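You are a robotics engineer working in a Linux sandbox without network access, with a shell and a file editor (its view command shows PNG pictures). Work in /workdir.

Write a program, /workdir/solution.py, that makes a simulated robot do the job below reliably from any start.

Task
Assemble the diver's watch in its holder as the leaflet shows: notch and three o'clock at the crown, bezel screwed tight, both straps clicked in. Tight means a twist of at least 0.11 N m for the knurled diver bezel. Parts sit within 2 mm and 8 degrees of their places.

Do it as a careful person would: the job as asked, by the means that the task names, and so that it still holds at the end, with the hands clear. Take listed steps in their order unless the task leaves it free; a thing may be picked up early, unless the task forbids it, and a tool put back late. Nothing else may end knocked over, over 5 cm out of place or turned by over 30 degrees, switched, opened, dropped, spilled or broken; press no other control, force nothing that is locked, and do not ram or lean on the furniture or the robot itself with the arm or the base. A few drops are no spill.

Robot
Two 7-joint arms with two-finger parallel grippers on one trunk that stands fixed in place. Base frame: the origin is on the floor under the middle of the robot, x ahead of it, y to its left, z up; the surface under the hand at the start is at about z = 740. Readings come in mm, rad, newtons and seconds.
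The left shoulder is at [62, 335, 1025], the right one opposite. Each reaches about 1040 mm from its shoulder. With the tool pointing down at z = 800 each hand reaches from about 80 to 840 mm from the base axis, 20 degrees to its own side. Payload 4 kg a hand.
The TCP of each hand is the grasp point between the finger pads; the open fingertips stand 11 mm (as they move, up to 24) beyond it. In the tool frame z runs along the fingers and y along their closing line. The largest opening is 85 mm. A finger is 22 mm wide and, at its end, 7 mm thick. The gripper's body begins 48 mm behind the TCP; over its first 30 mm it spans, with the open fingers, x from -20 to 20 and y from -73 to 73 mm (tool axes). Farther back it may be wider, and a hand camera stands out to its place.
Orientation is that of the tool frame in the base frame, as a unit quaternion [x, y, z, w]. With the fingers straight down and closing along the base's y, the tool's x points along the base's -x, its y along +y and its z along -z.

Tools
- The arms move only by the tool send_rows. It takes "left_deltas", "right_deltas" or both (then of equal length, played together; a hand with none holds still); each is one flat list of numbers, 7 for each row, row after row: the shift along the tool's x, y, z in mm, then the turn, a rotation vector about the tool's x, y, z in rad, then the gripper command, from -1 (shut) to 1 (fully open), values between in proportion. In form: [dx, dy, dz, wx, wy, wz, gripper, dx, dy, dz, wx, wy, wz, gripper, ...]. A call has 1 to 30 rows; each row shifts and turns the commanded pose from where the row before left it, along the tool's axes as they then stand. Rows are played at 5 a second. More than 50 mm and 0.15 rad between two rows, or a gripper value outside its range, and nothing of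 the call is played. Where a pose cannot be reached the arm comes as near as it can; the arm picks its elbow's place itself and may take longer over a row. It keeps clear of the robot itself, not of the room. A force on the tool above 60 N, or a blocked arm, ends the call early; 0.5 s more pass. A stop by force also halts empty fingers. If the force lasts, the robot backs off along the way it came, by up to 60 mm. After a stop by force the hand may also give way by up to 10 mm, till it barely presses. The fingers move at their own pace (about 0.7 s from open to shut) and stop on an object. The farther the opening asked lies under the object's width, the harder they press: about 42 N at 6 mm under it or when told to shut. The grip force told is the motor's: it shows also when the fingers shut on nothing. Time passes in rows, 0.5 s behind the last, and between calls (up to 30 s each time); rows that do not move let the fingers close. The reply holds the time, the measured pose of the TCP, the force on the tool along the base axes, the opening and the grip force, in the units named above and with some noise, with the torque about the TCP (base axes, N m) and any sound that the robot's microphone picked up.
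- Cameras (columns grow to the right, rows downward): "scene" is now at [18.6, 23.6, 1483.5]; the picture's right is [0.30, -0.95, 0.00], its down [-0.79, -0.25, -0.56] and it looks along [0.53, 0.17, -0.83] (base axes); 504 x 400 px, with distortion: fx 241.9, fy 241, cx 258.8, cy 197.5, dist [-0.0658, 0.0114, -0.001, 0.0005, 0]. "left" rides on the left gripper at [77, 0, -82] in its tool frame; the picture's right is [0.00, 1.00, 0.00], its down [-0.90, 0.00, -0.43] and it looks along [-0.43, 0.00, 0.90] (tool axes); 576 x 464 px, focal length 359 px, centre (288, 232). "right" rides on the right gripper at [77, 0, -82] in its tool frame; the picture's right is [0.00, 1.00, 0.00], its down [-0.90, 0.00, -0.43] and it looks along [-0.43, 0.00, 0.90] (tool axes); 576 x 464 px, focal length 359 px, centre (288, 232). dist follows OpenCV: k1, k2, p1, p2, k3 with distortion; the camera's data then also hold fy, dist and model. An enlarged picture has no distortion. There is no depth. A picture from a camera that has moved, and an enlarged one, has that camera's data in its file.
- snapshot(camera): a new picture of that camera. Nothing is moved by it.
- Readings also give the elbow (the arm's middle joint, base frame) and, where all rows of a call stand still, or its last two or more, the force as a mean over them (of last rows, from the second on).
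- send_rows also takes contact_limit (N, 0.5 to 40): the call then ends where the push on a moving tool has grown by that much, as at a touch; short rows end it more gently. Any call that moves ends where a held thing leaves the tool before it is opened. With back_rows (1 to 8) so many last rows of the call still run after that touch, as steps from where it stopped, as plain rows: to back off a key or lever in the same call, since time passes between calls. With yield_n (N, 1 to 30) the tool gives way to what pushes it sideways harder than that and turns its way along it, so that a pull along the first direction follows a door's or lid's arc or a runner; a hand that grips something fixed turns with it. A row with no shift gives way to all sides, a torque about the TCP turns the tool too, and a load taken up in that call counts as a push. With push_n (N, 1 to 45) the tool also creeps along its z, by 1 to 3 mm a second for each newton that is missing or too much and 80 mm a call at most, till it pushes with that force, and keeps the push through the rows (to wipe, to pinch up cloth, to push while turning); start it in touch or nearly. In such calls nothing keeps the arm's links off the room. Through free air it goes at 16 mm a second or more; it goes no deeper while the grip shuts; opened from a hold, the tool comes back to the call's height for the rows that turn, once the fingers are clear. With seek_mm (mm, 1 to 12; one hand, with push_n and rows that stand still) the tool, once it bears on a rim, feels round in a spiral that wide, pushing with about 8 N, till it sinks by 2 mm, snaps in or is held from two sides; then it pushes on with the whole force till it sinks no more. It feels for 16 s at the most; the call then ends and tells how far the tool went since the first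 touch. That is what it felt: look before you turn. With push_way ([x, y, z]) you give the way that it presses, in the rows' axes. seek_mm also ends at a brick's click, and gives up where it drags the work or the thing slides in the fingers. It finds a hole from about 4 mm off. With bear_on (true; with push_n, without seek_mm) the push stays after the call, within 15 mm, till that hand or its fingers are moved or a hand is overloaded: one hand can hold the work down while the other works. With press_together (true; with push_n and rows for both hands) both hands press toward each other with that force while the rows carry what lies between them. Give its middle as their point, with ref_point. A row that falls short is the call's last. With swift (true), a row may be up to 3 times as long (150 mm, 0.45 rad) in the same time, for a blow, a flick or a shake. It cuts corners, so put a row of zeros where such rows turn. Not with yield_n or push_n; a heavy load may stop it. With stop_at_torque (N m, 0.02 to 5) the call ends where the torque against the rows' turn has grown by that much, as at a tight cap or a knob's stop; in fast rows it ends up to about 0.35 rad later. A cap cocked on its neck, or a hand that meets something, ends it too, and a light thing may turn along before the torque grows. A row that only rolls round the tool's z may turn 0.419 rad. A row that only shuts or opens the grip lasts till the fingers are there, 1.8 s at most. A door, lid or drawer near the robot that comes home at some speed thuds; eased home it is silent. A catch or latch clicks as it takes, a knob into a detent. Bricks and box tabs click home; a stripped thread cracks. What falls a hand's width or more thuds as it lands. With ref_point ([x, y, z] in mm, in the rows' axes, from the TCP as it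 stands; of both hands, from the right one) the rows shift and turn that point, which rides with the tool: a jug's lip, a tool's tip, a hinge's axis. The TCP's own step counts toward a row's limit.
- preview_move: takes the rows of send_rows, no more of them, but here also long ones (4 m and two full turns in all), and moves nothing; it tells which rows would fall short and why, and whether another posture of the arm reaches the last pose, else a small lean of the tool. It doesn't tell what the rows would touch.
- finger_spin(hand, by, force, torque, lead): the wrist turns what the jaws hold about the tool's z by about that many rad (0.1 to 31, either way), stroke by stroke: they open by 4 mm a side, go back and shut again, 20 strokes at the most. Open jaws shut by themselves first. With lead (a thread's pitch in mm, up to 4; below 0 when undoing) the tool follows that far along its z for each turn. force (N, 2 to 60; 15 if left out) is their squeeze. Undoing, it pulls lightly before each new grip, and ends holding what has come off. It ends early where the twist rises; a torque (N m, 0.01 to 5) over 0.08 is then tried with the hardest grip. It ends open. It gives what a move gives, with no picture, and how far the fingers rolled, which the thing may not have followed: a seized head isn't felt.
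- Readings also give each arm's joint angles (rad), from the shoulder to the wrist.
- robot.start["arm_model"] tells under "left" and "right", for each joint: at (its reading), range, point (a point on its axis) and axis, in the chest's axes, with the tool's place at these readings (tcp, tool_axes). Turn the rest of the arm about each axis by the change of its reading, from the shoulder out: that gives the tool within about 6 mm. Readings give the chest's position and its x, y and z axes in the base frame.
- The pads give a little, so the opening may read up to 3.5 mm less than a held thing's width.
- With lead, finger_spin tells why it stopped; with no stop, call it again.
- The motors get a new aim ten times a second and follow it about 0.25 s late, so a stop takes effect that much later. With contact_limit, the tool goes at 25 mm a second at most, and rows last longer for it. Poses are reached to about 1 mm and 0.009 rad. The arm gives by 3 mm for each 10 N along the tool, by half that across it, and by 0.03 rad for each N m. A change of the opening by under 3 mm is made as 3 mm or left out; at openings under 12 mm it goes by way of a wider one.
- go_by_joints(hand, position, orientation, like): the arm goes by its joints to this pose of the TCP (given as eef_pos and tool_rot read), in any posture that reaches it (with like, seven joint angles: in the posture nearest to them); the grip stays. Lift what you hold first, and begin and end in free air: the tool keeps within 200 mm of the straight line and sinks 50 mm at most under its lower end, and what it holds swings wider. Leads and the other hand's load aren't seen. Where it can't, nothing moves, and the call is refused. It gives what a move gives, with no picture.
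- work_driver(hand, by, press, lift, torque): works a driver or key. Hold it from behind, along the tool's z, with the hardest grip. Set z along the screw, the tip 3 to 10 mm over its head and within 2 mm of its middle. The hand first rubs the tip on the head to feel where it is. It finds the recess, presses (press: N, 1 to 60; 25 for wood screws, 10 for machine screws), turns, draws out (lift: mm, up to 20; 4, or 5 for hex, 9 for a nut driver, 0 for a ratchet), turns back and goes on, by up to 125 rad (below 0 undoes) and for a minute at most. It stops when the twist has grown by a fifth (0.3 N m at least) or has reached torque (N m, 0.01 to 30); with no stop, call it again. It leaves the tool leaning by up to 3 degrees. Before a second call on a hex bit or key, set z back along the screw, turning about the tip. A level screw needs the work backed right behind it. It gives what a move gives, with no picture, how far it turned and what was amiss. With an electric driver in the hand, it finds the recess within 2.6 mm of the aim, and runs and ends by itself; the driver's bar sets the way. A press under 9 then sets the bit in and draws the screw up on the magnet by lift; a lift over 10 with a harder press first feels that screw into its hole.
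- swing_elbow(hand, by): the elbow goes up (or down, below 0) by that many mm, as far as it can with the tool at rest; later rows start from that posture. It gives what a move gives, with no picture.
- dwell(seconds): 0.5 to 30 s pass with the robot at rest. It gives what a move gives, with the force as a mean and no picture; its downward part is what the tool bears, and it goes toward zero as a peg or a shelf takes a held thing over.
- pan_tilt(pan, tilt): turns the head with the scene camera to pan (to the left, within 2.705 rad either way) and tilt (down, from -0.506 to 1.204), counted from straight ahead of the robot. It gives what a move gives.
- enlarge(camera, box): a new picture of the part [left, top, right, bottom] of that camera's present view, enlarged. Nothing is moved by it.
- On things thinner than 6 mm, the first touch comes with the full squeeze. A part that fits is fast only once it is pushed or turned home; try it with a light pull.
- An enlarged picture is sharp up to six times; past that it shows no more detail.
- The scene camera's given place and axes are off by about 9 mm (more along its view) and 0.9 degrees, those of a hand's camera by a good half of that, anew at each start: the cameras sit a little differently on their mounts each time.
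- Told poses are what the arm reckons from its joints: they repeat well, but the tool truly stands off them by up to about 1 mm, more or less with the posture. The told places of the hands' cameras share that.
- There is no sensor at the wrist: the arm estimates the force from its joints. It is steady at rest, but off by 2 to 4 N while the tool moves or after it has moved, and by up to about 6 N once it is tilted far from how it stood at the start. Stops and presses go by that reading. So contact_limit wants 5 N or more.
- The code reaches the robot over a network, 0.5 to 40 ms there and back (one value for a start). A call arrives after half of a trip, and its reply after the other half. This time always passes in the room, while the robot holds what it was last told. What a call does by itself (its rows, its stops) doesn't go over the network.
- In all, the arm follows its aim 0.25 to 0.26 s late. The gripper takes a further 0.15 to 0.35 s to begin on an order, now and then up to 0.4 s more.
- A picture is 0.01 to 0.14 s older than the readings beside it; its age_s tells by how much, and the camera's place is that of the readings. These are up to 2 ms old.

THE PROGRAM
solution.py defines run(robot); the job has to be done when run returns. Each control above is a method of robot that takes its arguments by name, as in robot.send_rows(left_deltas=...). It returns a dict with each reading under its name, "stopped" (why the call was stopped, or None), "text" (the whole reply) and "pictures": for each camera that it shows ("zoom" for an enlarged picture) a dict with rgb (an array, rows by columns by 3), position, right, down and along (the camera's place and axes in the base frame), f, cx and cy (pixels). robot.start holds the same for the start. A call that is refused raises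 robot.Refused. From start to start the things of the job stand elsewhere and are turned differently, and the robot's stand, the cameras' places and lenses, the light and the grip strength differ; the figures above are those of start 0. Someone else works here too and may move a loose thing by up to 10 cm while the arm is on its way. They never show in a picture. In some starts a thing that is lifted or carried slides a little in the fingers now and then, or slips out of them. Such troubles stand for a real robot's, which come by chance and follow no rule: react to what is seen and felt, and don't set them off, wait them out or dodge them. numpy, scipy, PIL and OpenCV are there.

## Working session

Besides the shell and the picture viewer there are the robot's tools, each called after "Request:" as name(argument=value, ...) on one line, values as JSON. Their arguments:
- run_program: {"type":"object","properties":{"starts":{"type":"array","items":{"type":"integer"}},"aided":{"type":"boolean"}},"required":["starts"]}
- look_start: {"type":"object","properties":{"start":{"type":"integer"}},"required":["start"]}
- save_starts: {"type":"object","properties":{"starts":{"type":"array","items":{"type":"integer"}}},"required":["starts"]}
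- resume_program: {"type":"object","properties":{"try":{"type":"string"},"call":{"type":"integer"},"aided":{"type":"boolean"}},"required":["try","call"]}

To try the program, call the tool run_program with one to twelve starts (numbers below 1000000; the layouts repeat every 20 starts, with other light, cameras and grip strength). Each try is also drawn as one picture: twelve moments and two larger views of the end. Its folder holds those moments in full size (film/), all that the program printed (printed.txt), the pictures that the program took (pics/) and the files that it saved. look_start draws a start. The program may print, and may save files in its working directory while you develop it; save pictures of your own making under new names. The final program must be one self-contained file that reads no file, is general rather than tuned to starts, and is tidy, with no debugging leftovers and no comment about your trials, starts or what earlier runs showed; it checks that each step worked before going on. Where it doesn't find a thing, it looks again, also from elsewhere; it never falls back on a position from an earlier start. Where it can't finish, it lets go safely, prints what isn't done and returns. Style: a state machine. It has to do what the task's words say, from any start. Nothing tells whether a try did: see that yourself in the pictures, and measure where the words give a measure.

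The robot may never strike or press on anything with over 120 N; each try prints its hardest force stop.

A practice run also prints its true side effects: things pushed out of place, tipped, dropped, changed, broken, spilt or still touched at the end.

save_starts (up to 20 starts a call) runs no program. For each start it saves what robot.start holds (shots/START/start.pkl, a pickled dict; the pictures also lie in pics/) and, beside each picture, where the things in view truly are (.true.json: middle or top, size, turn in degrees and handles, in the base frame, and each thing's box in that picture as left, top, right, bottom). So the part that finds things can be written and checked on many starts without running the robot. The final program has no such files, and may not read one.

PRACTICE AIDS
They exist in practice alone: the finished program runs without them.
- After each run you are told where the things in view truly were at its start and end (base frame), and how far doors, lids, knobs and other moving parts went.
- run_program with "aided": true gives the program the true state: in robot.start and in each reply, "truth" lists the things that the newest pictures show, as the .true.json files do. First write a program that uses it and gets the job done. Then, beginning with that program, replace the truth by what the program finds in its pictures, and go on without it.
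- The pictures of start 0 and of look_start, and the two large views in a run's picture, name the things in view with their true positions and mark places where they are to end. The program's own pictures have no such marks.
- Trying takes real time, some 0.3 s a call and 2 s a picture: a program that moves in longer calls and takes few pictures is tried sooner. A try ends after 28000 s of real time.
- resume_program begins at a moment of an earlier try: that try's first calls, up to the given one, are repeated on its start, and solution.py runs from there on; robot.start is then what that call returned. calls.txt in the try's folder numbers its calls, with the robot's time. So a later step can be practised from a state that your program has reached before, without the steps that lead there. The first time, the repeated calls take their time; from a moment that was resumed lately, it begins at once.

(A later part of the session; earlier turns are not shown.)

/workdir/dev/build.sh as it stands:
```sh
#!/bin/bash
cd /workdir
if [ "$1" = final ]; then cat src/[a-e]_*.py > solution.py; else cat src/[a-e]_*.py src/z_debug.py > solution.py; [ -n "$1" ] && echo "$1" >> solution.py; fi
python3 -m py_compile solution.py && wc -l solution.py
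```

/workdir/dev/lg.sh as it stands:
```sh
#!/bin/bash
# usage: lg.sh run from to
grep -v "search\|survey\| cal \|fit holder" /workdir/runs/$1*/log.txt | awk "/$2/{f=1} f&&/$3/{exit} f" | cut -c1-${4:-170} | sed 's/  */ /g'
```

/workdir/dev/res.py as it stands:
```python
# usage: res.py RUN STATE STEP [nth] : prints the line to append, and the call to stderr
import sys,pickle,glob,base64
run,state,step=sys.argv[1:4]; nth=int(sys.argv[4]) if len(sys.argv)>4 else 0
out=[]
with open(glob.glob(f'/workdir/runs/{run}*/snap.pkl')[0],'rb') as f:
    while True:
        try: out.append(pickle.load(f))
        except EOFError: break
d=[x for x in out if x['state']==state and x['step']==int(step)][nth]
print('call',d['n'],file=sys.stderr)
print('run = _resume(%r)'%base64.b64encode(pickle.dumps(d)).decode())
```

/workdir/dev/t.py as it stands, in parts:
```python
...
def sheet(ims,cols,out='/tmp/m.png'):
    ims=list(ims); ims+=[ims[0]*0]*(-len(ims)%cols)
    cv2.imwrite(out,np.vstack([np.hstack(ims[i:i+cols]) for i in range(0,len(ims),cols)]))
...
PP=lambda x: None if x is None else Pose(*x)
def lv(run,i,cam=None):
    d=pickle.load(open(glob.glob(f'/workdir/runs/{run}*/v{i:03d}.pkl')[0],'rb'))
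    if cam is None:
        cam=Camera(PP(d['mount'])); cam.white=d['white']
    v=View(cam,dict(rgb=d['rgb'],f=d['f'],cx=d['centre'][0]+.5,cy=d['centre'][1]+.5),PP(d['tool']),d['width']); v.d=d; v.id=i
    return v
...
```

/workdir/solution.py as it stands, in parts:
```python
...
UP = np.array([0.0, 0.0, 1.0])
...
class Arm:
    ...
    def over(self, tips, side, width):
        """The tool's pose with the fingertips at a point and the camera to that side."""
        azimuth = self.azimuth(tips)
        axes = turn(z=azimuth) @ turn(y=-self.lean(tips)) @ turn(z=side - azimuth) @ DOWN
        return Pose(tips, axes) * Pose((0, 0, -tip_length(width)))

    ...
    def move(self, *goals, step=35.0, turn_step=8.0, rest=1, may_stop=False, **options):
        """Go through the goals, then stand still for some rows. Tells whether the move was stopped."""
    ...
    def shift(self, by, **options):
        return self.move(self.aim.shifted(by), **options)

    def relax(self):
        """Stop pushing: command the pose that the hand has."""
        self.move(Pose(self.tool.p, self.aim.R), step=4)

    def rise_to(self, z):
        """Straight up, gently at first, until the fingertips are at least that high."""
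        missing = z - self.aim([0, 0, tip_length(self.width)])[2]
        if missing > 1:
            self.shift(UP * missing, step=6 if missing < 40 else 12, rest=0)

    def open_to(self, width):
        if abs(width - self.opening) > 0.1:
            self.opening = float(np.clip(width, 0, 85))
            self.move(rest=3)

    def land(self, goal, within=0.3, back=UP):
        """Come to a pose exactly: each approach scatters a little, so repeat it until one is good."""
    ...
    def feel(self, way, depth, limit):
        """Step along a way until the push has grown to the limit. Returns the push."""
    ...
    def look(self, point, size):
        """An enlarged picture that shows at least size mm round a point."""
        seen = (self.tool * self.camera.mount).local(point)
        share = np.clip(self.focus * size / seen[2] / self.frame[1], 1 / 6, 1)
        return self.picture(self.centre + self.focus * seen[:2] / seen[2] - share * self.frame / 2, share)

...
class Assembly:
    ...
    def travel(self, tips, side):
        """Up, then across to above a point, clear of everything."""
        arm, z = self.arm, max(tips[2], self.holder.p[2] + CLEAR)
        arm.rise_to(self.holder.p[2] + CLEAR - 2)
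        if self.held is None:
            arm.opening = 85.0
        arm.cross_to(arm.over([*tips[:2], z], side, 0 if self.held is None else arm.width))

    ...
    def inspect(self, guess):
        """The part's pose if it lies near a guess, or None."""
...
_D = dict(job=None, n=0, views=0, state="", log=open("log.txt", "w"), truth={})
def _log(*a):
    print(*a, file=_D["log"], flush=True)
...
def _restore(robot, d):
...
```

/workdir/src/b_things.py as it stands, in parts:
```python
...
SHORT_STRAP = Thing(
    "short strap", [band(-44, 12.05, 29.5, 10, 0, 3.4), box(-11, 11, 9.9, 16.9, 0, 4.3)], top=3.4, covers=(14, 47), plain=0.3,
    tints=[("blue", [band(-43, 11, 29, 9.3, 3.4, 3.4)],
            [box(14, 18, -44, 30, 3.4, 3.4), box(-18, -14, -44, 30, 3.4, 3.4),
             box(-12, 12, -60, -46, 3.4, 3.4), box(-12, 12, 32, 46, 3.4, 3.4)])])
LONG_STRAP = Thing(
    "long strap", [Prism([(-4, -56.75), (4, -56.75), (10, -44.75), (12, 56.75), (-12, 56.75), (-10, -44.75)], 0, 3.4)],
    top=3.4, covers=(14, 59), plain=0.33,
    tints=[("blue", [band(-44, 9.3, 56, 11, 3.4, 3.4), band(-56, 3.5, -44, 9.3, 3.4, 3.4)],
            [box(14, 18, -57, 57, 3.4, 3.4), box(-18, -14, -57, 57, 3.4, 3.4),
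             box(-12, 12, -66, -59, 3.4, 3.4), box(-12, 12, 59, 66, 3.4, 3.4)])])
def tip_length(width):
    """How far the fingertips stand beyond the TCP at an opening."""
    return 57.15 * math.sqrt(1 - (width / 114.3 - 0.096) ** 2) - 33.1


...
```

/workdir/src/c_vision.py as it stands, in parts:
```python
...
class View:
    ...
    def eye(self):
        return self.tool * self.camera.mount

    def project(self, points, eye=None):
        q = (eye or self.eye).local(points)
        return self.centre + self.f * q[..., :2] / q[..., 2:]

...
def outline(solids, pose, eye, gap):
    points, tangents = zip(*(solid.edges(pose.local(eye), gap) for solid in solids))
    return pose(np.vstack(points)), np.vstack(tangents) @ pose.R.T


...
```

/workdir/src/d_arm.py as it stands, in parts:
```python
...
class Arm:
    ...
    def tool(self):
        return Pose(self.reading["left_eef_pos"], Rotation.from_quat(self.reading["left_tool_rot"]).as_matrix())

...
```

```bash
cd /workdir; for s in 2 5 8; do echo "=== $s"; dev/lg.sh 035_start$s "^FIND dial" "^FIND crystal|^GIVE" | grep -v "T [^o]\|elbow" | cut -c1-130 | head -48; done
```

```text
=== 2
FIND dial ring call 175 t 230 cpu 40 w 85.3/0.0 
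 fit dial ring [37, 38] [-171.69 -127.2 -3.71] yaw -0.0 tilt 0.7 met 0.66 moved [0.15 0.04 0.55] [ 0.34 -0.64 0. ]
 fit dial ring [37, 38] [-171.9 -127.33 -4.35] yaw -0.0 tilt 0.0 met 0.55 moved [-0.21 -0.13 0. ] [ 0. 0. -0.]
PICK dial ring call 179 t 235 cpu 41 w 85.3/0.1 
 land 5 [ 0.29 -0.14 0.27] F [-0.9 -0.1 0.5]
 ! 188 send_rows ['stopped in row 1 (left hand): the held thing left the tool; the commanded pose is now the measured one']
 T orange dial ring [377.0, 335.0, 768.0] -90.0 90 [745.0, 791.0]
 TROUBLE Trouble('stopped in row 1 (left hand): the held thing left the tool; the commanded pose is now the measured one')
RECOVER dial ring call 188 t 246 cpu 41 w 33.5/0.1 
 T orange dial ring [380.0, 421.0, 759.0] -96.0 90 [737.0, 781.0]
 T orange dial ring [385.0, 474.0, 759.0] 81.0 90 [733.0, 785.0]
FIND dial ring call 190 t 249 cpu 41 w 46.0/0.0 
=== 5
FIND dial ring call 164 t 224 cpu 39 w 84.8/0.0 
 fit dial ring [37, 38] [-154.53 -48.11 -4.57] yaw -0.0 tilt 0.5 met 0.66 moved [0.15 0.04 0.43] [-0.31 0.36 -0. ]
 fit dial ring [37, 38] [-154.64 -48.16 -4.78] yaw -0.0 tilt 0.0 met 0.62 moved [-0.11 -0.06 0. ] [-0. 0. -0.]
PICK dial ring call 168 t 229 cpu 40 w 84.8/0.1 
 land 2 [ 0.17 0.14 -0.1 ] F [ 1.1 -1.3 -0.2]
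 ! 174 send_rows ['stopped in row 3 (left hand): the held thing left the tool; the commanded pose is now the measured one']
 T orange dial ring [478.0, 359.0, 757.0] -88.0 21 [749.0, 764.0]
 TROUBLE Trouble('stopped in row 3 (left hand): the held thing left the tool; the commanded pose is now the measured one')
RECOVER dial ring call 174 t 237 cpu 40 w 32.1/0.0 
FIND dial ring call 176 t 240 cpu 40 w 46.4/0.0 
 fit dial ring [39, 40] [-153.87 -41.07 -4.25] yaw -0.2 tilt 7.6 met 0.30 moved [-0.28 0.08 0.71] [-6.52 3.91 -0. ]
 fit dial ring [39, 40] [-153.86 -41.07 -4.2 ] yaw -0.2 tilt 7.4 met 0.30 moved [ 0.17 -0.73 0.2 ] [-6.36 3.84 -0. ]
PICK dial ring call 182 t 245 cpu 41 w 85.3/0.0 
 land 1 [-0.15 -0.21 -0.28] F [ 1.2 0.6 -0.8]
 TROUBLE Trouble('the fingers did not get hold of it')
RECOVER dial ring call 187 t 254 cpu 41 w 35.9/1.2 
FIND dial ring call 189 t 256 cpu 41 w 45.6/0.0 
 fit dial ring [41, 42] [-153.85 -41.23 -5.45] yaw -0.2 tilt 11.5 met 0.33 moved [-0.63 -0.29 -0.47] [-11.31 1.88 0. ]
PICK dial ring call 196 t 262 cpu 41 w 85.3/0.1 
 land 4 [ 0.02 -0.02 0.05] F [-0.2 0.7 0. ]
 ! 205 send_rows ['stopped in row 3 (left hand): the held thing left the tool; the commanded pose is now the measured one']
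 T orange dial ring [481.0, 365.0, 761.0] -86.0 36 [746.0, 776.0]
 TROUBLE Trouble('stopped in row 3 (left hand): the held thing left the tool; the commanded pose is now the measured one')
RECOVER dial ring call 205 t 276 cpu 41 w 35.1/0.1 
 T orange dial ring [481.0, 365.0, 761.0] -85.0 36 [746.0, 776.0]
 T orange dial ring [481.0, 361.0, 756.0] -92.0 20 [748.0, 765.0]
FIND dial ring call 207 t 279 cpu 41 w 45.1/0.1 
 fit dial ring [43, 44] [-155.87 -38.31 -6.3 ] yaw -0.0 tilt 12.0 met 0.35 moved [-0.69 -0.62 -1.33] [-11.99 0.34 0. ]
PICK dial ring call 213 t 285 cpu 41 w 85.3/0.1 
 T orange dial ring [482.0, 361.0, 756.0] -92.0 20 [748.0, 765.0]
 land 12 [-0.1 0.42 0.91] F [-3.7 3.4 12.5]
 TROUBLE Trouble('the hand does not get to its place')
RECOVER dial ring call 230 t 309 cpu 41 w 47.5/3.6 
FIND dial ring call 231 t 310 cpu 41 w 47.5/3.1 
 fit dial ring [45, 46] [-155.99 -37.51 -5.22] yaw -0.3 tilt 9.6 met 0.31 moved [-0.78 -0.07 -0.23] [-8.99 3.43 -0. ]
 fit dial ring [45, 46] [-156.15 -39.09 -8.37] yaw 0.3 tilt 18.6 met 0.59 moved [-0.25 -0.97 0.29] [-18.47 -2.04 -0. ]
PICK dial ring call 238 t 318 cpu 42 w 85.3/0.0 
 T orange dial ring [483.0, 362.0, 756.0] -92.0 20 [748.0, 765.0]
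 land 12 [ 0.08 -0.22 0.85] F [-8.5 -2.5 23. ]
 T orange dial ring [484.0, 362.0, 756.0] -92.0 20 [748.0, 765.0]
SET_DOWN dial ring call 254 t 340 cpu 42 w 38.9/10.0 
 TROUBLE Trouble('it has slipped out of the fingers')
RECOVER dial ring call 256 t 343 cpu 42 w 35.6/0.1 
FIND dial ring call 258 t 347 cpu 42 w 45.6/0.0 
 fit dial ring [49, 50] [-156.82 -36.44 -7.72] yaw 0.1 tilt 15.5 met 0.47 moved [-0.64 -0.94 -1.98] [-15.44 -0.41 -0. ]
PICK dial ring call 269 t 356 cpu 43 w 85.3/0.0 
 ! 272 send_rows ['stopped in row 7 (left hand): the force on the tool changed by as much as was asked; the commanded pose now li'
 TROUBLE Trouble("stopped in row 7 (left hand): the force on the tool changed by as much as was asked; the commanded pose now lies
=== 8
FIND dial ring call 184 t 250 cpu 40 w 85.3/0.0 
 fit dial ring [37, 38] [-188.62 -103.56 -4.59] yaw -0.0 tilt 0.5 met 0.71 moved [-0.11 -0.1 -0.31] [-0.13 0.43 -0. ]
 fit dial ring [37, 38] [-188.72 -103.62 -4.79] yaw -0.0 tilt 0.0 met 0.66 moved [-0.1 -0.06 0. ] [-0. 0. -0.]
PICK dial ring call 188 t 255 cpu 41 w 85.3/0.0 
 land 5 [-0.24 0.23 -0.29] F [-0.5 -0.8 2.3]
 T orange dial ring [516.0, 344.0, 760.0] -90.0 0 [759.0, 761.0]
SET_DOWN dial ring call 197 t 268 cpu 41 w 38.0/19.4 
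 T orange dial ring [516.0, 344.0, 787.0] -90.0 0 [786.0, 788.0]
 ! 199 send_rows ['stopped in row 5 (left hand): the held thing left the tool; the commanded pose is now the measured one']
 T orange dial ring [572.0, 265.0, 751.0] -101.0 4 [749.0, 754.0]
 TROUBLE Trouble('stopped in row 5 (left hand): the held thing left the tool; the commanded pose is now the measured one')
RECOVER dial ring call 199 t 271 cpu 41 w 31.7/0.0 
 T orange dial ring [572.0, 265.0, 750.0] -101.0 0 [749.0, 751.0]
FIND dial ring call 201 t 273 cpu 41 w 45.5/0.1 
 fit dial ring [49, 50] [-109.63 -47.81 -14.2 ] yaw 0.0 tilt 1.0 met 0.43 moved [ 0.06 -0. 0.03] [ 0.9 0.41 -0. ]
 fit dial ring [49, 50] [-109.69 -47.86 -14.6 ] yaw 0.0 tilt 0.0 met 0.40 moved [-0.06 -0.05 0. ] [ 0. 0. -0.]
PICK dial ring call 228 t 305 cpu 47 w 85.3/0.1 
 land 9 [-0.41 -0.1 0.02] F [-0.3 -1. 1.9]
 T orange dial ring [573.0, 265.0, 750.0] -100.0 0 [749.0, 751.0]
 TROUBLE Trouble('the fingers did not get hold of it')
RECOVER dial ring call 241 t 324 cpu 47 w 35.1/0.4 
FIND dial ring call 243 t 327 cpu 47 w 46.3/0.1 
 fit dial ring [51, 52] [-109.21 -47.62 -14.3 ] yaw 0.0 tilt 1.3 met 0.48 moved [0.13 0.24 0.7 ] [ 0.05 1.29 -0. ]
 fit dial ring [51, 52] [-109.24 -47.69 -14.65] yaw 0.0 tilt 0.0 met 0.43 moved [-0.03 -0.06 0. ] [-0. 0. -0.]
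PICK dial ring call 249 t 332 cpu 48 w 85.3/0.0 
 land 5 [ 0.12 0.32 -0.13] F [-1. -1.1 4.1]
 TROUBLE Trouble('the fingers did not get hold of it')
RECOVER dial ring call 259 t 348 cpu 48 w 35.6/0.8 
FIND dial ring call 261 t 350 cpu 48 w 45.2/0.0 
 fit dial ring [53, 54] [-109.28 -47.57 -14.3 ] yaw -0.0 tilt 1.5 met 0.45 moved [0.06 0.12 0.7 ] [-0.06 1.51 -0. ]
 fit dial ring [53, 54] [-109.28 -47.67 -14.65] yaw -0.0 tilt 0.0 met 0.40 moved [-0.01 -0.1 0. ] [-0. 0. -0.]
PICK dial ring call 268 t 358 cpu 48 w 85.3/0.1 
 land 4 [ 0.01 -0.26 -0.33] F [-1.1 -0.3 0.4]
 T orange dial ring [573.0, 265.0, 751.0] -100.0 2 [749.0, 753.0]
 TROUBLE Trouble('the fingers did not get hold of it')
RECOVER dial ring call 278 t 375 cpu 48 w 35.1/0.1 
 T orange dial ring [573.0, 265.0, 750.0] -100.0 0 [749.0, 751.0]
FIND dial ring call 280 t 377 cpu 48 w 46.0/0.1 
 fit dial ring [55, 56] [-108.99 -47.06 -14.34] yaw -0.0 tilt 1.3 met 0.46 moved [0.39 0.16 0.66] [-0.19 1.32 -0. ]
 fit dial ring [55, 56] [-109. -47.14 -14.67] yaw -0.0 tilt 0.0 met 0.41 moved [-0.01 -0.08 0. ] [-0. 0. -0.]
PICK dial ring call 288 t 387 cpu 49 w 85.3/0.0 
 land 3 [-0.23 0.21 0.09] F [-0.3 -1.8 1.3]
 T orange dial ring [573.0, 264.0, 750.0] -100.0 1 [749.0, 752.0]
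 TROUBLE Trouble('the fingers did not get hold of it')
RECOVER dial ring call 295 t 397 cpu 49 w 34.3/0.2 
 T orange dial ring [573.0, 264.0, 750.0] -100.0 0 [749.0, 751.0]
FIND dial ring call 297 t 400 cpu 49 w 45.5/0.0 
 fit dial ring [57, 58] [-108.86 -46.91 -13.82] yaw 0.0 tilt 0.7 met 0.48 moved [0.15 0.11 0.39] [ 0.51 0.5 -0. ]
```

```bash
cd /workdir; cat > /tmp/e.py <<'E'
exec(open('/workdir/dev/t.py').read())
sheet([lv('033',i).rgb[...,::-1] for i in (7,14)],2)
E
python3 /tmp/e.py;  for s in 4 5; do echo "=== $s"; dev/lg.sh 035_start$s "^FIND short" "^CHECK short|^GIVE" | grep -v "T [^s]\|T st\|elbow" | cut -c1-130 | head -38; done
```

```text
=== 4
FIND short strap call 408 t 551 cpu 54 w 85.3/0.2 
 fit short strap [56, 57] [178.51 -71.24 -7.15] yaw 19.1 tilt 2.7 met 0.47 moved [-0. 0.68 -0.79] [-0.11 -2.71 1.05]
PICK short strap call 413 t 557 cpu 55 w 85.3/0.1 
 land 1 [-0.18 0.13 -0.24] F [-0.4 0.1 -0.3]
 T short diver strap [499.0, 27.0, 762.0] -70.0 0 [759.0, 765.0]
 TROUBLE Trouble('the fingers did not get hold of it')
RECOVER short strap call 418 t 566 cpu 55 w 19.7/2.8 
 T short diver strap [499.0, 27.0, 762.0] -70.0 0 [759.0, 764.0]
FIND short strap call 420 t 569 cpu 55 w 31.3/0.1 
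 fit short strap [58, 59] [177.85 -71.22 -5.82] yaw 19.5 tilt 0.5 met 0.59 moved [-0.17 -0.28 -0.17] [-0.25 -0.43 0.42]
 fit short strap [58, 59] [177.74 -71.14 -5.41] yaw 19.6 tilt 0.0 met 0.54 moved [-0.08 0.11 -0. ] [0. 0. 0.03]
PICK short strap call 425 t 573 cpu 57 w 85.3/0.1 
 land 2 [-0.09 -0.05 0.28] F [0.5 1.6 1. ]
 TROUBLE Trouble('the fingers did not get hold of it')
RECOVER short strap call 431 t 584 cpu 57 w 19.0/3.1 
FIND short strap call 433 t 586 cpu 57 w 31.6/0.1 
 fit short strap [60, 61] [177.78 -71.21 -5.68] yaw 19.6 tilt 0.5 met 0.57 moved [ 0.01 -0.21 -0.68] [-0.4 -0.35 0.02]
 fit short strap [60, 61] [177.7 -71.17 -5.34] yaw 19.6 tilt 0.0 met 0.54 moved [-0.07 0.07 -0. ] [-0. 0. 0.06]
PICK short strap call 438 t 590 cpu 59 w 85.3/0.1 
 land 1 [ 0.01 -0.21 -0.18] F [0. 1.3 0. ]
 T short diver strap [499.0, 28.0, 762.0] -70.0 0 [759.0, 765.0]
LAY_ON short strap call 443 t 599 cpu 59 w 18.0/5.2 
 . 444 tips [186.97 -94.73 21.34] b 109.5 F [-0. 0.2 -0.6] Mz -0.05 w 18.0 5.2
 T short diver strap [499.0, 27.0, 791.0] -70.0 0 [789.0, 794.0]
 . 445 tips [-0.87 43.84 22.74] b 90.4 F [0.1 0.8 0.2] Mz 0.25 w 18.0 5.1
 T short diver strap [640.0, 206.0, 793.0] -89.0 0 [790.0, 796.0]
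 fit short strap [62] [-1.13 69.63 25.73] yaw 0.5 tilt 0.1 met 0.24 moved [ 0.13 -0.01 -0.02] [-0.01 -0.25 -0.01]
 fit short strap [62] [-1.03 70.2 27.08] yaw 0.3 tilt 0.9 met 0.29 moved [ 0.75 -0.01 -0.92] [-0.02 0.73 0.22]
 . 447 tips [-0.42 42.86 9.96] b 90.4 F [ 0.1 -0.4 0.3] Mz 0.01 w 23.1 22.2
 T short diver strap [639.0, 206.0, 780.0] -90.0 1 [776.0, 783.0]
 . 448 tips [-1.32 43.16 4.78] b 90.4 F [ 0.1 -0.5 0. ] Mz 0.2 w 23.5 22.9
 T short diver strap [639.0, 207.0, 774.0] -90.0 1 [771.0, 778.0]
 . 449 tips [-0.22 43.27 4.88] b 90.4 F [-0.6 -0.4 -0.3] Mz 0.18 w 23.5 22.5
 T short diver strap [639.0, 205.0, 775.0] -90.0 1 [771.0, 778.0]
 . 450 tips [-1.22 43.26 4.18] b 90.4 F [-1.2 -0.2 0.2] Mz 0.05 w 23.5 22.8
 T short diver strap [639.0, 206.0, 774.0] -90.0 1 [771.0, 777.0]
 . 451 tips [-1.12 43.16 4.58] b 90.4 F [-1.1 0.9 -0.5] Mz 0.14 w 23.5 23.2
 T short diver strap [639.0, 206.0, 774.0] -90.0 1 [771.0, 778.0]
=== 5
FIND short strap call 478 t 648 cpu 54 w 84.8/0.1 
 fit short strap [68, 69] [161.63 -63.2 -4.68] yaw 0.1 tilt 0.7 met 0.61 moved [ 0.32 -0.72 -1.76] [ 0.31 -0.63 -0.93]
 fit short strap [68, 69] [161.62 -63.24 -4.84] yaw 0.1 tilt 0.0 met 0.59 moved [-0.01 -0.04 0. ] [ 0. -0. -0.04]
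PICK short strap call 483 t 655 cpu 56 w 84.8/0.1 
 land 2 [ 0.24 -0.12 -0.19] F [1. 1.6 1.2]
 T short diver strap [457.0, 43.0, 762.0] -89.0 0 [759.0, 765.0]
 TROUBLE Trouble('the fingers did not get hold of it')
RECOVER short strap call 489 t 665 cpu 56 w 19.7/4.1 
 T short diver strap [457.0, 43.0, 762.0] -89.0 0 [759.0, 764.0]
FIND short strap call 491 t 668 cpu 56 w 31.3/0.0 
 fit short strap [70, 71] [161.63 -63.21 -5.29] yaw 0.5 tilt 1.6 met 0.59 moved [ 0.02 0.07 -0.29] [-0.1 -1.56 0.44]
 fit short strap [70, 71] [161.54 -63.17 -5.15] yaw 0.5 tilt 0.0 met 0.56 moved [-0.1 0.05 -0. ] [-0. -0. 0.02]
PICK short strap call 496 t 672 cpu 57 w 85.3/0.1 
 land 6 [ 0.13 -0.1 0.02] F [1. 0. 0.5]
 T short diver strap [457.0, 43.0, 762.0] -89.0 0 [759.0, 765.0]
 TROUBLE Trouble('the fingers did not get hold of it')
RECOVER short strap call 506 t 687 cpu 57 w 20.0/3.3 
 T short diver strap [457.0, 43.0, 762.0] -90.0 0 [759.0, 764.0]
FIND short strap call 508 t 690 cpu 57 w 31.6/0.0 
 fit short strap [72, 73] [161.68 -63.07 -5.19] yaw 0.2 tilt 1.5 met 0.57 moved [ 0.15 0.05 -0.19] [-0.13 -1.54 -0.36]
 fit short strap [72, 73] [161.59 -63. -5.09] yaw 0.2 tilt 0.0 met 0.53 moved [-0.09 0.07 -0. ] [-0. -0. 0.03]
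PICK short strap call 513 t 694 cpu 59 w 84.8/0.1 
 land 1 [ 0.15 -0.15 -0.13] F [ 0.6 1.8 -0.5]
 T short diver strap [457.0, 43.0, 762.0] -89.0 0 [759.0, 765.0]
 TROUBLE Trouble('the fingers did not get hold of it')
RECOVER short strap call 518 t 703 cpu 59 w 19.7/3.1 
 T short diver strap [457.0, 43.0, 762.0] -89.0 0 [759.0, 764.0]
FIND short strap call 520 t 706 cpu 59 w 31.6/0.1 
 fit short strap [74, 75] [161.6 -62.19 -4.85] yaw 0.5 tilt 0.8 met 0.58 moved [-0.13 0.92 1.2 ] [ 0.29 -0.73 0.29]
 fit short strap [74, 75] [161.58 -62.2 -4.92] yaw 0.5 tilt 0.0 met 0.56 moved [-0.02 -0.02 0. ] [ 0. -0. -0.04]
PICK short strap call 525 t 710 cpu 61 w 85.3/0.0 
 land 6 [-0.25 0.11 0.3 ] F [ 0.8 0.6 -1.1]
 T short diver strap [458.0, 44.0, 762.0] -90.0 0 [759.0, 764.0]
 TROUBLE Trouble('the fingers did not get hold of it')
RECOVER short strap call 535 t 726 cpu 61 w 19.7/4.2 
FIND short strap call 537 t 728 cpu 61 w 31.3/0.0 
 fit short strap [76, 77] [161.49 -62.47 -5. ] yaw 0.1 tilt 0.9 met 0.63 moved [-0.09 -0.25 -0. ] [ 0.04 -0.92 -0.38]
 fit short strap [76, 77] [161.45 -62.47 -5. ] yaw 0.1 tilt 0.0 met 0.61 moved [-0.04 0.01 0. ] [ 0. -0. -0.02]
```

View /tmp/m.png

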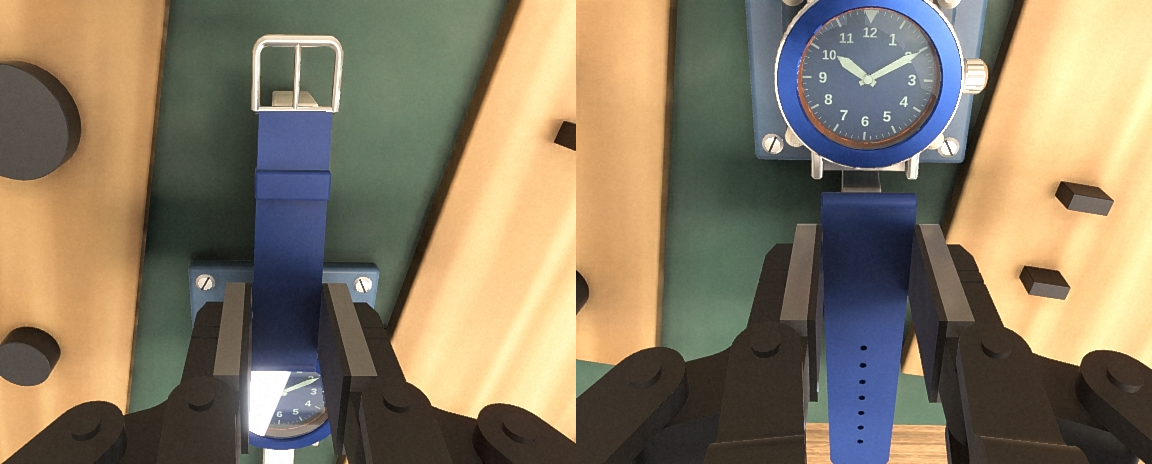

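```bash
cd /workdir; cat > /tmp/e.py <<'E'
exec(open('/workdir/dev/t.py').read())
ims=[]
for i,th in ((7,SHORT_STRAP),(14,LONG_STRAP)):
    v=lv('033',i); s=3
    im=cv2.resize(v.rgb[...,::-1].copy(),None,fx=s,fy=s,interpolation=cv2.INTER_CUBIC)
    w=v.width; t=tip_length(w)
    for sg in (-1,1):
        P=v.tool([(11,sg*w/2,t-37),(11,sg*w/2,t),(-11,sg*w/2,t),(11,sg*w/2,t),(11,sg*(w/2+7),t),(11,sg*(w/2+7),t-37)])
        cv2.polylines(im,[np.int32((v.project(P)+.5)*s)],False,(0,0,255),1,cv2.LINE_AA)
    held=v.tool*PP(v.d['held'])
    P,T=outline(th.solids,held,v.eye.p,0.7)
    for u in (v.project(P)+.5)*s: cv2.circle(im,tuple(np.int32(u)),1,(0,255,0),-1)
    c=np.int32(v.project(v.tool([[0,0,t]]))[0]*s)
    ims.append(im[max(0,c[1]-330):max(0,c[1]-330)+640,c[0]-280:c[0]+280]); print(w,ims[-1].shape)
h=min(i.shape[0] for i in ims)
sheet([i[:h] for i in ims],2)
E
python3 /tmp/e.py
```

```text
18.7 (640, 560, 3)
23.7 (640, 560, 3)
```

View /tmp/m.png

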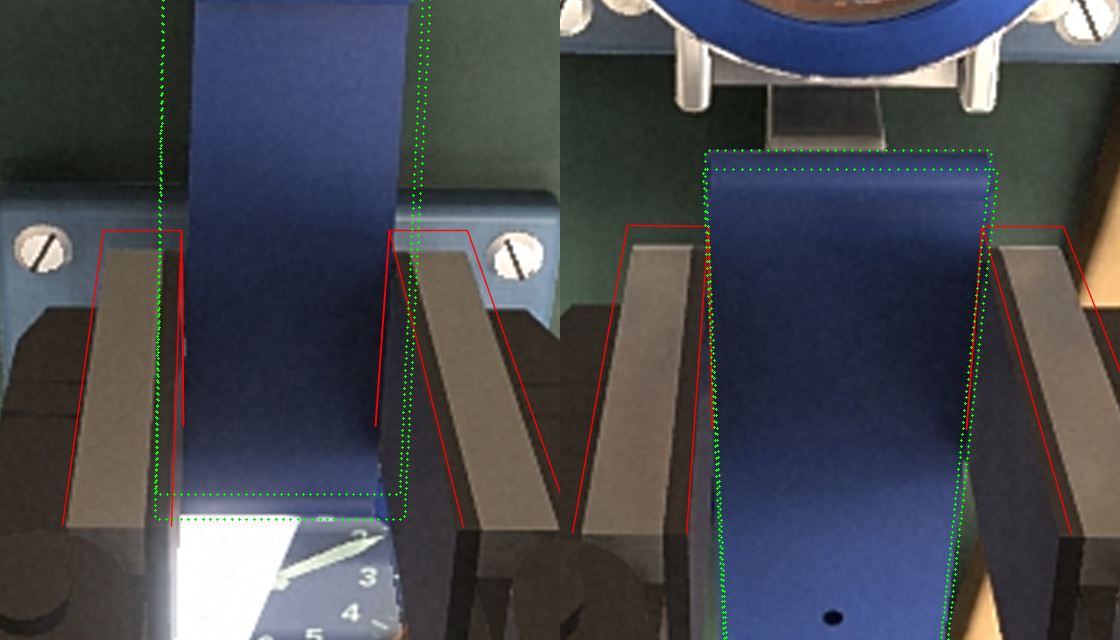

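```bash
cd /workdir; echo "=== 3"; dev/lg.sh 035_start3 "^FIND long" "^GIVE" | grep -v "T [^l]\|elbow" | cut -c1-130 | head -50;  echo "=== 4"; dev/lg.sh 035_start4 "^FIND long" "^CHECK" | grep -v "T [^l]\|elbow" | cut -c1-130 | head -30; echo "=== 10"; dev/lg.sh 035_start10 "^FIND casing" "^CHECK" | grep -v "T [^n]\|elbow" | cut -c1-130 | head -50
```

```text
=== 3
FIND long strap call 440 t 598 cpu 60 w 84.8/0.2 
 fit long strap [63, 64] [170.98 -64.88 -4.62] yaw -11.3 tilt 1.8 met 0.65 moved [-0.09 -0.43 0.38] [-0.06 -1.82 -1.15]
 fit long strap [63, 64] [170.91 -64.97 -4.81] yaw -11.2 tilt 0.0 met 0.57 moved [-0.05 -0.1 0. ] [-0. -0. 0.03]
PICK long strap call 445 t 604 cpu 62 w 84.8/0.1 
 land 5 [ 0.08 -0.33 -0.21] F [-0.8 -1.4 -1. ]
LAY_ON long strap call 454 t 619 cpu 62 w 23.6/19.7 
 ! 455 send_rows ['stopped in row 5 (left hand): the held thing left the tool; the commanded pose is now the measured one']
 . 455 tips [178.21 -27.73 21.01] b 78.6 F [ 1.1 0.3 -3.7] Mz -0.15 w 16.8 0.1
 T long diver strap [457.0, -17.0, 761.0] -103.0 0 [759.0, 763.0]
 TROUBLE Trouble('stopped in row 5 (left hand): the held thing left the tool; the commanded pose is now the measured one')
RECOVER long strap call 455 t 620 cpu 62 w 16.8/0.1 
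FIND long strap call 457 t 623 cpu 62 w 31.6/0.1 
 fit long strap [65, 66] [172.01 -63.38 -4.4 ] yaw -12.5 tilt 1.5 met 0.63 moved [-0.01 0.39 0.6 ] [ 0.14 -1.45 -1.29]
 fit long strap [65, 66] [171.96 -63.46 -4.7 ] yaw -12.5 tilt 0.0 met 0.56 moved [-0.03 -0.09 0. ] [-0. -0. 0.01]
PICK long strap call 461 t 626 cpu 63 w 84.8/0.0 
 land 1 [ 0.14 0.25 -0.03] F [ 1. -0.4 -0.3]
 T long diver strap [457.0, -17.0, 761.0] -102.0 0 [759.0, 763.0]
LAY_ON long strap call 466 t 635 cpu 63 w 23.6/19.7 
 . 467 tips [180.81 -25.58 21.59] b 77.6 F [-0.5 0.5 -2.1] Mz -0.15 w 23.6 19.6
 T long diver strap [457.0, -18.0, 789.0] -102.0 0 [787.0, 792.0]
 ! 468 send_rows ['stopped in row 5 (left hand): the held thing left the tool; the commanded pose is now the measured one']
 . 468 tips [ 59.13 -38.86 21.76] b 86.9 F [ 1.3 -0.1 -2. ] Mz -0.1 w 18.4 0.0
 T long diver strap [451.0, 36.0, 756.0] -88.0 29 [748.0, 764.0]
 TROUBLE Trouble('stopped in row 5 (left hand): the held thing left the tool; the commanded pose is now the measured one')
RECOVER long strap call 468 t 638 cpu 63 w 18.4/0.0 
FIND long strap call 470 t 641 cpu 63 w 31.6/0.0 
 fit long strap [73, 74] [114.58 -49.51 -4.57] yaw -179.6 tilt 1.6 met 0.16 moved [-0.16 0.15 -0.03] [-1.25 1.06 -1.43]
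 fit long strap [73, 74] [111.99 -53.03 3.42] yaw -179.8 tilt 2.2 met 0.17 moved [-0.62 -0. 0.96] [-0.43 -2.18 -1.69]
 fit long strap [81, 82] [118.19 -67.3 -7.78] yaw 2.3 tilt 2.7 met 0.23 moved [ 0.98 -0.3 -1.97] [ 2.58 -0.76 0.42]
 fit long strap [81, 82] [119.48 -71.86 -17.18] yaw 2.1 tilt 5.8 met 0.47 moved [-0.4 1.03 3.7 ] [-0.15 -5.83 0.19]
PICK long strap call 503 t 705 cpu 99 w 85.2/0.0 
 land 1 [ 0.89 -0.05 10.55] F [-4.4 0.9 20.2]
 TROUBLE Trouble('the hand does not get to its place')
RECOVER long strap call 507 t 715 cpu 99 w 34.0/3.3 
FIND long strap call 508 t 716 cpu 99 w 32.8/0.0 
 T long diver strap [452.0, 35.0, 756.0] -88.0 29 [748.0, 764.0]
 fit long strap [83, 84] [118.89 -69.39 -15.12] yaw 2.0 tilt 2.8 met 0.52 moved [-0.3 2.16 2.77] [-0.17 -2.75 -0.07]
 fit long strap [83, 84] [118.81 -69.16 -15.06] yaw 2.0 tilt 0.0 met 0.43 moved [-0.07 0.24 0. ] [-0. -0. -0.04]
PICK long strap call 513 t 720 cpu 103 w 85.2/0.1 
 land 1 [ 0.89 -0.26 8.63] F [-2.7 -0.2 16.6]
 TROUBLE Trouble('the hand does not get to its place')
RECOVER long strap call 517 t 730 cpu 103 w 32.8/2.3 
 T long diver strap [452.0, 35.0, 756.0] -88.0 28 [748.0, 764.0]
FIND long strap call 518 t 731 cpu 103 w 32.4/0.1 
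 fit long strap [85, 86] [119.39 -69. -15.13] yaw 1.4 tilt 3.7 met 0.53 moved [0.04 1.55 1.32] [-0.16 -3.66 -0.61]
 fit long strap [85, 86] [119.28 -68.89 -15.07] yaw 1.3 tilt 0.0 met 0.42 moved [-0.11 0.12 0. ] [-0. -0. -0.03]
PICK long strap call 523 t 736 cpu 106 w 85.2/0.0 
 land 1 [0.66 0.02 8.54] F [-3.3 1.7 16.6]
 TROUBLE Trouble('the hand does not get to its place')
RECOVER long strap call 527 t 745 cpu 106 w 32.8/3.0 
=== 4
FIND long strap call 484 t 651 cpu 63 w 85.3/0.1 
 fit long strap [67, 68] [246.15 -50.09 -5.08] yaw 19.2 tilt 0.2 met 0.67 moved [-0.33 1.05 1.53] [ 0.05 -0.22 1.12]
 fit long strap [67, 68] [246.13 -50.06 -5.04] yaw 19.2 tilt 0.0 met 0.67 moved [-0.01 0.03 -0. ] [ 0. -0. -0.01]
PICK long strap call 489 t 658 cpu 65 w 85.3/0.0 
 land 2 [-0.21 0.09 0.32] F [-0.1 -0.3 1. ]
 T long diver strap [520.0, -41.0, 761.0] -70.0 1 [759.0, 764.0]
LAY_ON long strap call 495 t 669 cpu 65 w 23.5/23.5 
 ! 496 send_rows ['stopped in row 5 (left hand): the held thing left the tool; the commanded pose is now the measured one']
 . 496 tips [233.77 -13.79 18.81] b 109.0 F [-0.5 -0.9 0.8] Mz 0.09 w 16.7 0.0
 T long diver strap [520.0, -41.0, 761.0] -70.0 0 [759.0, 763.0]
 TROUBLE Trouble('stopped in row 5 (left hand): the held thing left the tool; the commanded pose is now the measured one')
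RECOVER long strap call 496 t 670 cpu 65 w 16.7/0.0 
FIND long strap call 498 t 673 cpu 65 w 31.6/0.1 
 fit long strap [69, 70] [245.59 -49.42 -5.09] yaw 19.6 tilt 0.4 met 0.65 moved [ 0.06 -0.13 -0.09] [-0.45 -0.04 0.47]
 fit long strap [69, 70] [245.71 -49.78 -5.05] yaw 19.7 tilt 0.0 met 0.64 moved [-0.01 -0.38 -0. ] [-0. 0. 0.05]
PICK long strap call 503 t 676 cpu 67 w 85.3/0.1 
 land 3 [ 0.03 -0.31 -0.18] F [ 0.2 0.7 -0.4]
 T long diver strap [520.0, -40.0, 761.0] -70.0 0 [759.0, 763.0]
LAY_ON long strap call 510 t 688 cpu 67 w 23.5/23.0 
 . 511 tips [233.12 -13.03 20.98] b 109.5 F [-1.3 0.3 -0.1] Mz 0.09 w 23.5 23.2
 T long diver strap [521.0, -41.0, 790.0] -70.0 0 [787.0, 792.0]
 . 512 tips [ -0.77 -43.86 23.68] b 89.1 F [ 0.2 0.2 -0.1] Mz 0.21 w 23.5 23.2
 T long diver strap [488.0, 206.0, 792.0] -91.0 0 [790.0, 794.0]
 fit long strap [71] [ -1.34 -82.41 26.05] yaw -0.8 tilt 0.1 met 0.66 moved [ 0.05 -0.04 0.01] [-0.05 0.22 0.11]
 fit long strap [71] [ -1.34 -82.73 25.87] yaw -0.8 tilt 0.3 met 0.67 moved [-0.28 -0.05 0.45] [-0.13 -0.16 0.09]
 . 514 tips [ -0.27 -43.9 10.08] b 89.1 F [-0.4 -0.1 0.3] Mz 0.17 w 23.5 23.5
 T long diver strap [488.0, 206.0, 778.0] -91.0 0 [776.0, 781.0]
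 . 515 tips [ -0.37 -43.9 5.28] b 89.1 F [0.1 0.1 0.3] Mz 0.13 w 23.5 22.7
 T long diver strap [488.0, 206.0, 774.0] -91.0 0 [772.0, 776.0]
 . 516 tips [ -0.37 -44. 6.28] b 89.1 F [-0.1 1.2 0.1] Mz 0.17 w 23.5 23.1
=== 10
FIND casing ring call 70 t 111 cpu 30 w 85.2/0.0 
 fit casing ring [20, 21] [-205.16 76.57 -4.82] yaw 0.0 tilt 0.8 met 0.71 moved [ 0.22 -0.06 0.18] [ 0.46 0.64 -0. ]
 fit casing ring [20, 21] [-205.16 76.57 -4.82] yaw -4.2 tilt 0.8 met 0.72 moved [ 0. -0. 0.] [-0. 0. -0.25]
 fit casing ring [20, 21] [-205.16 76.56 -4.91] yaw -4.4 tilt 0.0 met 0.67 moved [ 0. -0.01 0. ] [ 0. 0. -0.15]
PICK casing ring call 76 t 118 cpu 31 w 85.2/0.0 
 land 9 [ 0.25 -0.19 0.33] F [-0.3 -0.5 0.5]
 T notched casing ring [647.0, 361.0, 762.0] -94.0 0 [759.0, 764.0]
SET_DOWN casing ring call 90 t 135 cpu 31 w 37.6/20.2 
 T notched casing ring [647.0, 361.0, 786.0] -94.0 0 [783.0, 788.0]
 ! 92 send_rows ['stopped in row 6 (left hand): the held thing left the tool; the commanded pose is now the measured one']
 T notched casing ring [611.0, 229.0, 743.0] -108.0 1 [740.0, 745.0]
 TROUBLE Trouble('stopped in row 6 (left hand): the held thing left the tool; the commanded pose is now the measured one')
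RECOVER casing ring call 92 t 138 cpu 31 w 32.0/0.1 
 T notched casing ring [611.0, 229.0, 742.0] -108.0 0 [740.0, 745.0]
FIND casing ring call 94 t 140 cpu 31 w 46.0/0.1 
 fit casing ring [32, 33] [-73.47 40.3 -23.26] yaw 0.0 tilt 0.7 met 0.80 moved [ 0.03 -0.09 -0.4 ] [ 0.51 0.54 -0. ]
 fit casing ring [32, 33] [-73.48 40.31 -23.27] yaw -18.4 tilt 0.8 met 0.80 moved [-0.01 0. -0.02] [ 0. 0.04 -0.37]
 fit casing ring [32, 33] [-73.59 40.37 -23.64] yaw -18.5 tilt 0.0 met 0.66 moved [-0.13 0.03 0. ] [ 0. 0. -0.13]
PICK casing ring call 123 t 178 cpu 42 w 84.8/0.0 
 land 1 [2.76 2.65 4.76] F [-0.6 0.3 8.3]
 TROUBLE Trouble('the hand does not get to its place')
RECOVER casing ring call 127 t 185 cpu 42 w 47.6/2.3 
FIND casing ring call 128 t 186 cpu 42 w 47.2/0.0 
 fit casing ring [34, 35] [-73.41 40.19 -23.52] yaw 0.0 tilt 1.6 met 0.59 moved [-0.14 0.02 -0.75] [ 0.94 1.24 -0. ]
 fit casing ring [34, 35] [-73.43 40.21 -23.58] yaw -18.1 tilt 1.8 met 0.59 moved [-0.03 0.01 -0.06] [ 0.05 0.28 -0.15]
 fit casing ring [34, 35] [-73.52 40.3 -23.79] yaw -18.6 tilt 0.0 met 0.53 moved [-0.11 0.06 0. ] [-0. 0. -0.47]
PICK casing ring call 133 t 191 cpu 43 w 84.8/0.1 
 land 1 [0.83 2.65 5.81] F [-4.3 1.7 10.8]
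 TROUBLE Trouble('the hand does not get to its place')
RECOVER casing ring call 138 t 201 cpu 43 w 47.6/2.5 
FIND casing ring call 139 t 202 cpu 43 w 47.2/0.0 
 fit casing ring [36, 37] [-73.92 40.39 -24.16] yaw 0.0 tilt 1.8 met 0.64 moved [ 0.16 -0.04 0.63] [ 0.93 1.51 -0. ]
 fit casing ring [36, 37] [-73.93 40.4 -24.18] yaw -18.4 tilt 1.9 met 0.64 moved [-0.01 0. -0.03] [ 0.02 0.1 -0.42]
 fit casing ring [36, 37] [-73.88 40.39 -24.09] yaw -18.9 tilt 0.0 met 0.51 moved [0.04 0.01 0. ] [ 0. 0. -0.46]
PICK casing ring call 146 t 209 cpu 44 w 84.8/0.0 
 land 1 [0.53 1.15 6.81] F [-3.6 -0.6 13.9]
 TROUBLE Trouble('the hand does not get to its place')
RECOVER casing ring call 151 t 220 cpu 44 w 47.6/3.4 
FIND casing ring call 152 t 221 cpu 44 w 46.8/0.0 
 fit casing ring [38, 39] [-73.44 40.27 -23.34] yaw 0.0 tilt 0.9 met 0.79 moved [-0.09 0.01 -0.13] [ 0.54 0.66 -0. ]
 fit casing ring [38, 39] [-73.44 40.27 -23.35] yaw -18.4 tilt 0.9 met 0.79 moved [-0. 0. -0.01] [ 0. 0.01 -0.42]
 fit casing ring [38, 39] [-73.54 40.31 -23.67] yaw -18.5 tilt 0.0 met 0.67 moved [-0.1 -0. 0. ] [ 0. 0. -0.07]
PICK casing ring call 159 t 229 cpu 45 w 84.8/0.1 
 land 4 [ 0.26 0.13 -0.01] F [-0.2 -0.8 -0.3]
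 T notched casing ring [611.0, 229.0, 743.0] -108.0 0 [740.0, 745.0]
SET_DOWN casing ring call 167 t 242 cpu 45 w 37.6/20.4 
 T notched casing ring [610.0, 229.0, 786.0] -108.0 0 [784.0, 789.0]
 T notched casing ring [570.0, 154.0, 788.0] -89.0 0 [786.0, 791.0]
 fit casing ring [40] [ 1.06 0.37 22.03] yaw 0.4 tilt 0.4 met 0.60 moved [ 0.17 0.1 -0.01] [-0. -0.57 -0.01]
 fit casing ring [40] [ 1.21 0.35 22.24] yaw 0.4 tilt 0.2 met 0.60 moved [ 0.31 0.13 -0.21] [-0. -0.35 -0.02]
```

```bash
cd /workdir; cat > /tmp/x.py <<'E'
def run(robot):
    j=_restore(robot,_D["snap"]); arm=j.arm
    def T(tag,pic=True):
        v=arm.look(arm.tips,60)
        _log("X",tag,"v",v.id,"ring",*_D["truth"]["orange dial ring"],"F",arm.force,"tips",arm.tips,"w",arm.width,arm.reading["left_grip_force"])
    part=j.part
    def down(p,side,w,press):
        j.travel(p,side); arm.open_to(w)
        arm.move(arm.over(p+UP*8,side,w),step=5); arm.land(arm.over(p+UP*3,side,w))
        arm.feel(-UP,20,press); T("down")
    def fin():
        try:
            arm.relax(); arm.shift(UP*6,step=3); T("lifted"); arm.shift(-UP*5,step=3)
        except Trouble as e: _log("X lost")
    for press,steps in ((4,(41,38,35,32)),(10,(41,38,35,32)),(20,(41,38,35,32)),(10,(28,))):
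        _log("X --- outside",press,steps)
        down(part.p,part.yaw,44,press)
        for w in steps:
            try: arm.open_to(w)
            except Trouble as e: _log("X",e)
            T("w%d"%w)
        fin(); arm.open_to(46); part=j.inspect(part)
    _log("X --- inside")
    down(part.p,part.yaw,0,3)
    for w in (8,12,15,18,21):
        arm.open_to(w); T("w%d"%w)
    fin(); arm.open_to(0); arm.rise_to(800); part=j.inspect(part)
    _log("X --- wall")
    down(part([0,16,0]),part.yaw,13,5)
    for w in (0,):
        arm.open_to(w); T("w%d"%w)
    fin(); arm.open_to(13)
E
dev/build.sh "$(python3 dev/res.py 035_start8 PICK 4 1)"; cat /tmp/x.py >> solution.py
```

```text
1458 solution.pycall 228
```

Request:
resume_program(try="035_start8", call=228, aided=true)

```text
start 8: the program crashed; ended at 452 s after 140 calls; force stops 0; side effects: pw board a is still touched; picture: runs/036_start8/film.png
truly, at the start (base frame, mm): steel diver case middle [664.0, 270.0, 765.0], turned -90.0 degrees; notched casing ring middle [627.0, 344.0, 761.0], turned -90.0 degrees; blue dial movement middle [571.0, 270.0, 763.0], turned -90.0 degrees; stemmed diver crown middle [694.0, -19.0, 763.0], turned -113.0 degrees; orange dial ring middle [517.0, 344.0, 760.0], turned -90.0 degrees; thick diver crystal middle [481.0, 270.0, 761.0], turned -90.0 degrees; knurled diver bezel middle [663.0, -90.0, 763.0], turned -113.0 degrees; short diver strap middle [565.0, 31.0, 762.0], turned -113.0 degrees; long diver strap middle [534.0, -34.0, 761.0], turned -113.0 degrees; clock battery middle [507.0, -227.0, 761.0], turned -90.0 degrees; strap parts board middle [590.0, -19.0, 752.0], turned -113.0 degrees; case parts board middle [577.0, 306.0, 750.0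], turned -90.0 degrees; rubber shaft washer middle [507.0, -305.0, 760.0], turned -90.0 degrees; washer board middle [507.0, -315.0, 750.0], turned -90.0 degrees; brass shaft washer middle [507.0, -360.0, 760.0], turned -90.0 degrees; blue dial pan middle [670.0, -330.0, 760.0], turned -90.0 degrees
truly, at the end (base frame, mm): steel diver case middle [620.0, 156.0, 770.0], turned -90.0 degrees; notched casing ring middle [620.0, 156.0, 768.0], turned -90.0 degrees; blue dial movement middle [620.0, 156.0, 770.0], turned -90.0 degrees; stemmed diver crown middle [620.0, 136.0, 768.0], turned -90.0 degrees; orange dial ring middle [577.0, 265.0, 750.0], turned -100.0 degrees; thick diver crystal middle [484.0, 270.0, 761.0], turned -90.0 degrees; knurled diver bezel middle [663.0, -90.0, 763.0], turned -113.0 degrees; short diver strap middle [565.0, 31.0, 762.0], turned -113.0 degrees; long diver strap middle [534.0, -34.0, 761.0], turned -113.0 degrees; case parts board middle [580.0, 305.0, 750.0], turned -90.0 degrees; brass shaft washer middle [507.0, -360.0, 760.0], turned -90.0 degrees; rubber shaft washer middle [507.0, -305.0, 760.0], turned -90.0 degrees; knurled shaft nut middle [507.0, -415.0, 762.0], turned -90.0 degrees; strap parts board middle [590.0, -19.0, 752.0], turned -113.0 degrees; washer board middle [507.0, -315.0, 750.0], turned -90.0 degrees; clock battery middle [507.0, -227.0, 761.0], turned -90.0 degrees
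Traceback (most recent call last):
  File "solution.py", line 1482, in run
    down(part.p,part.yaw,0,3)
    ~~~~^^^^^^^^^^^^^^^^^^^^^
  File "solution.py", line 1467, in down
    arm.move(arm.over(p+UP*8,side,w),step=5); arm.land(arm.over(p+UP*3,side,w))
                                              ~~~~~~~~^^^^^^^^^^^^^^^^^^^^^^^^^
  File "solution.py", line 1414, in _dland
    try: _land(self, goal, *a, **k)
         ~~~~~^^^^^^^^^^^^^^^^^^^^^
  File "solution.py", line 791, in land
    raise Trouble("the hand does not get to its place")
<run_path>.Trouble: the hand does not get to its place
```

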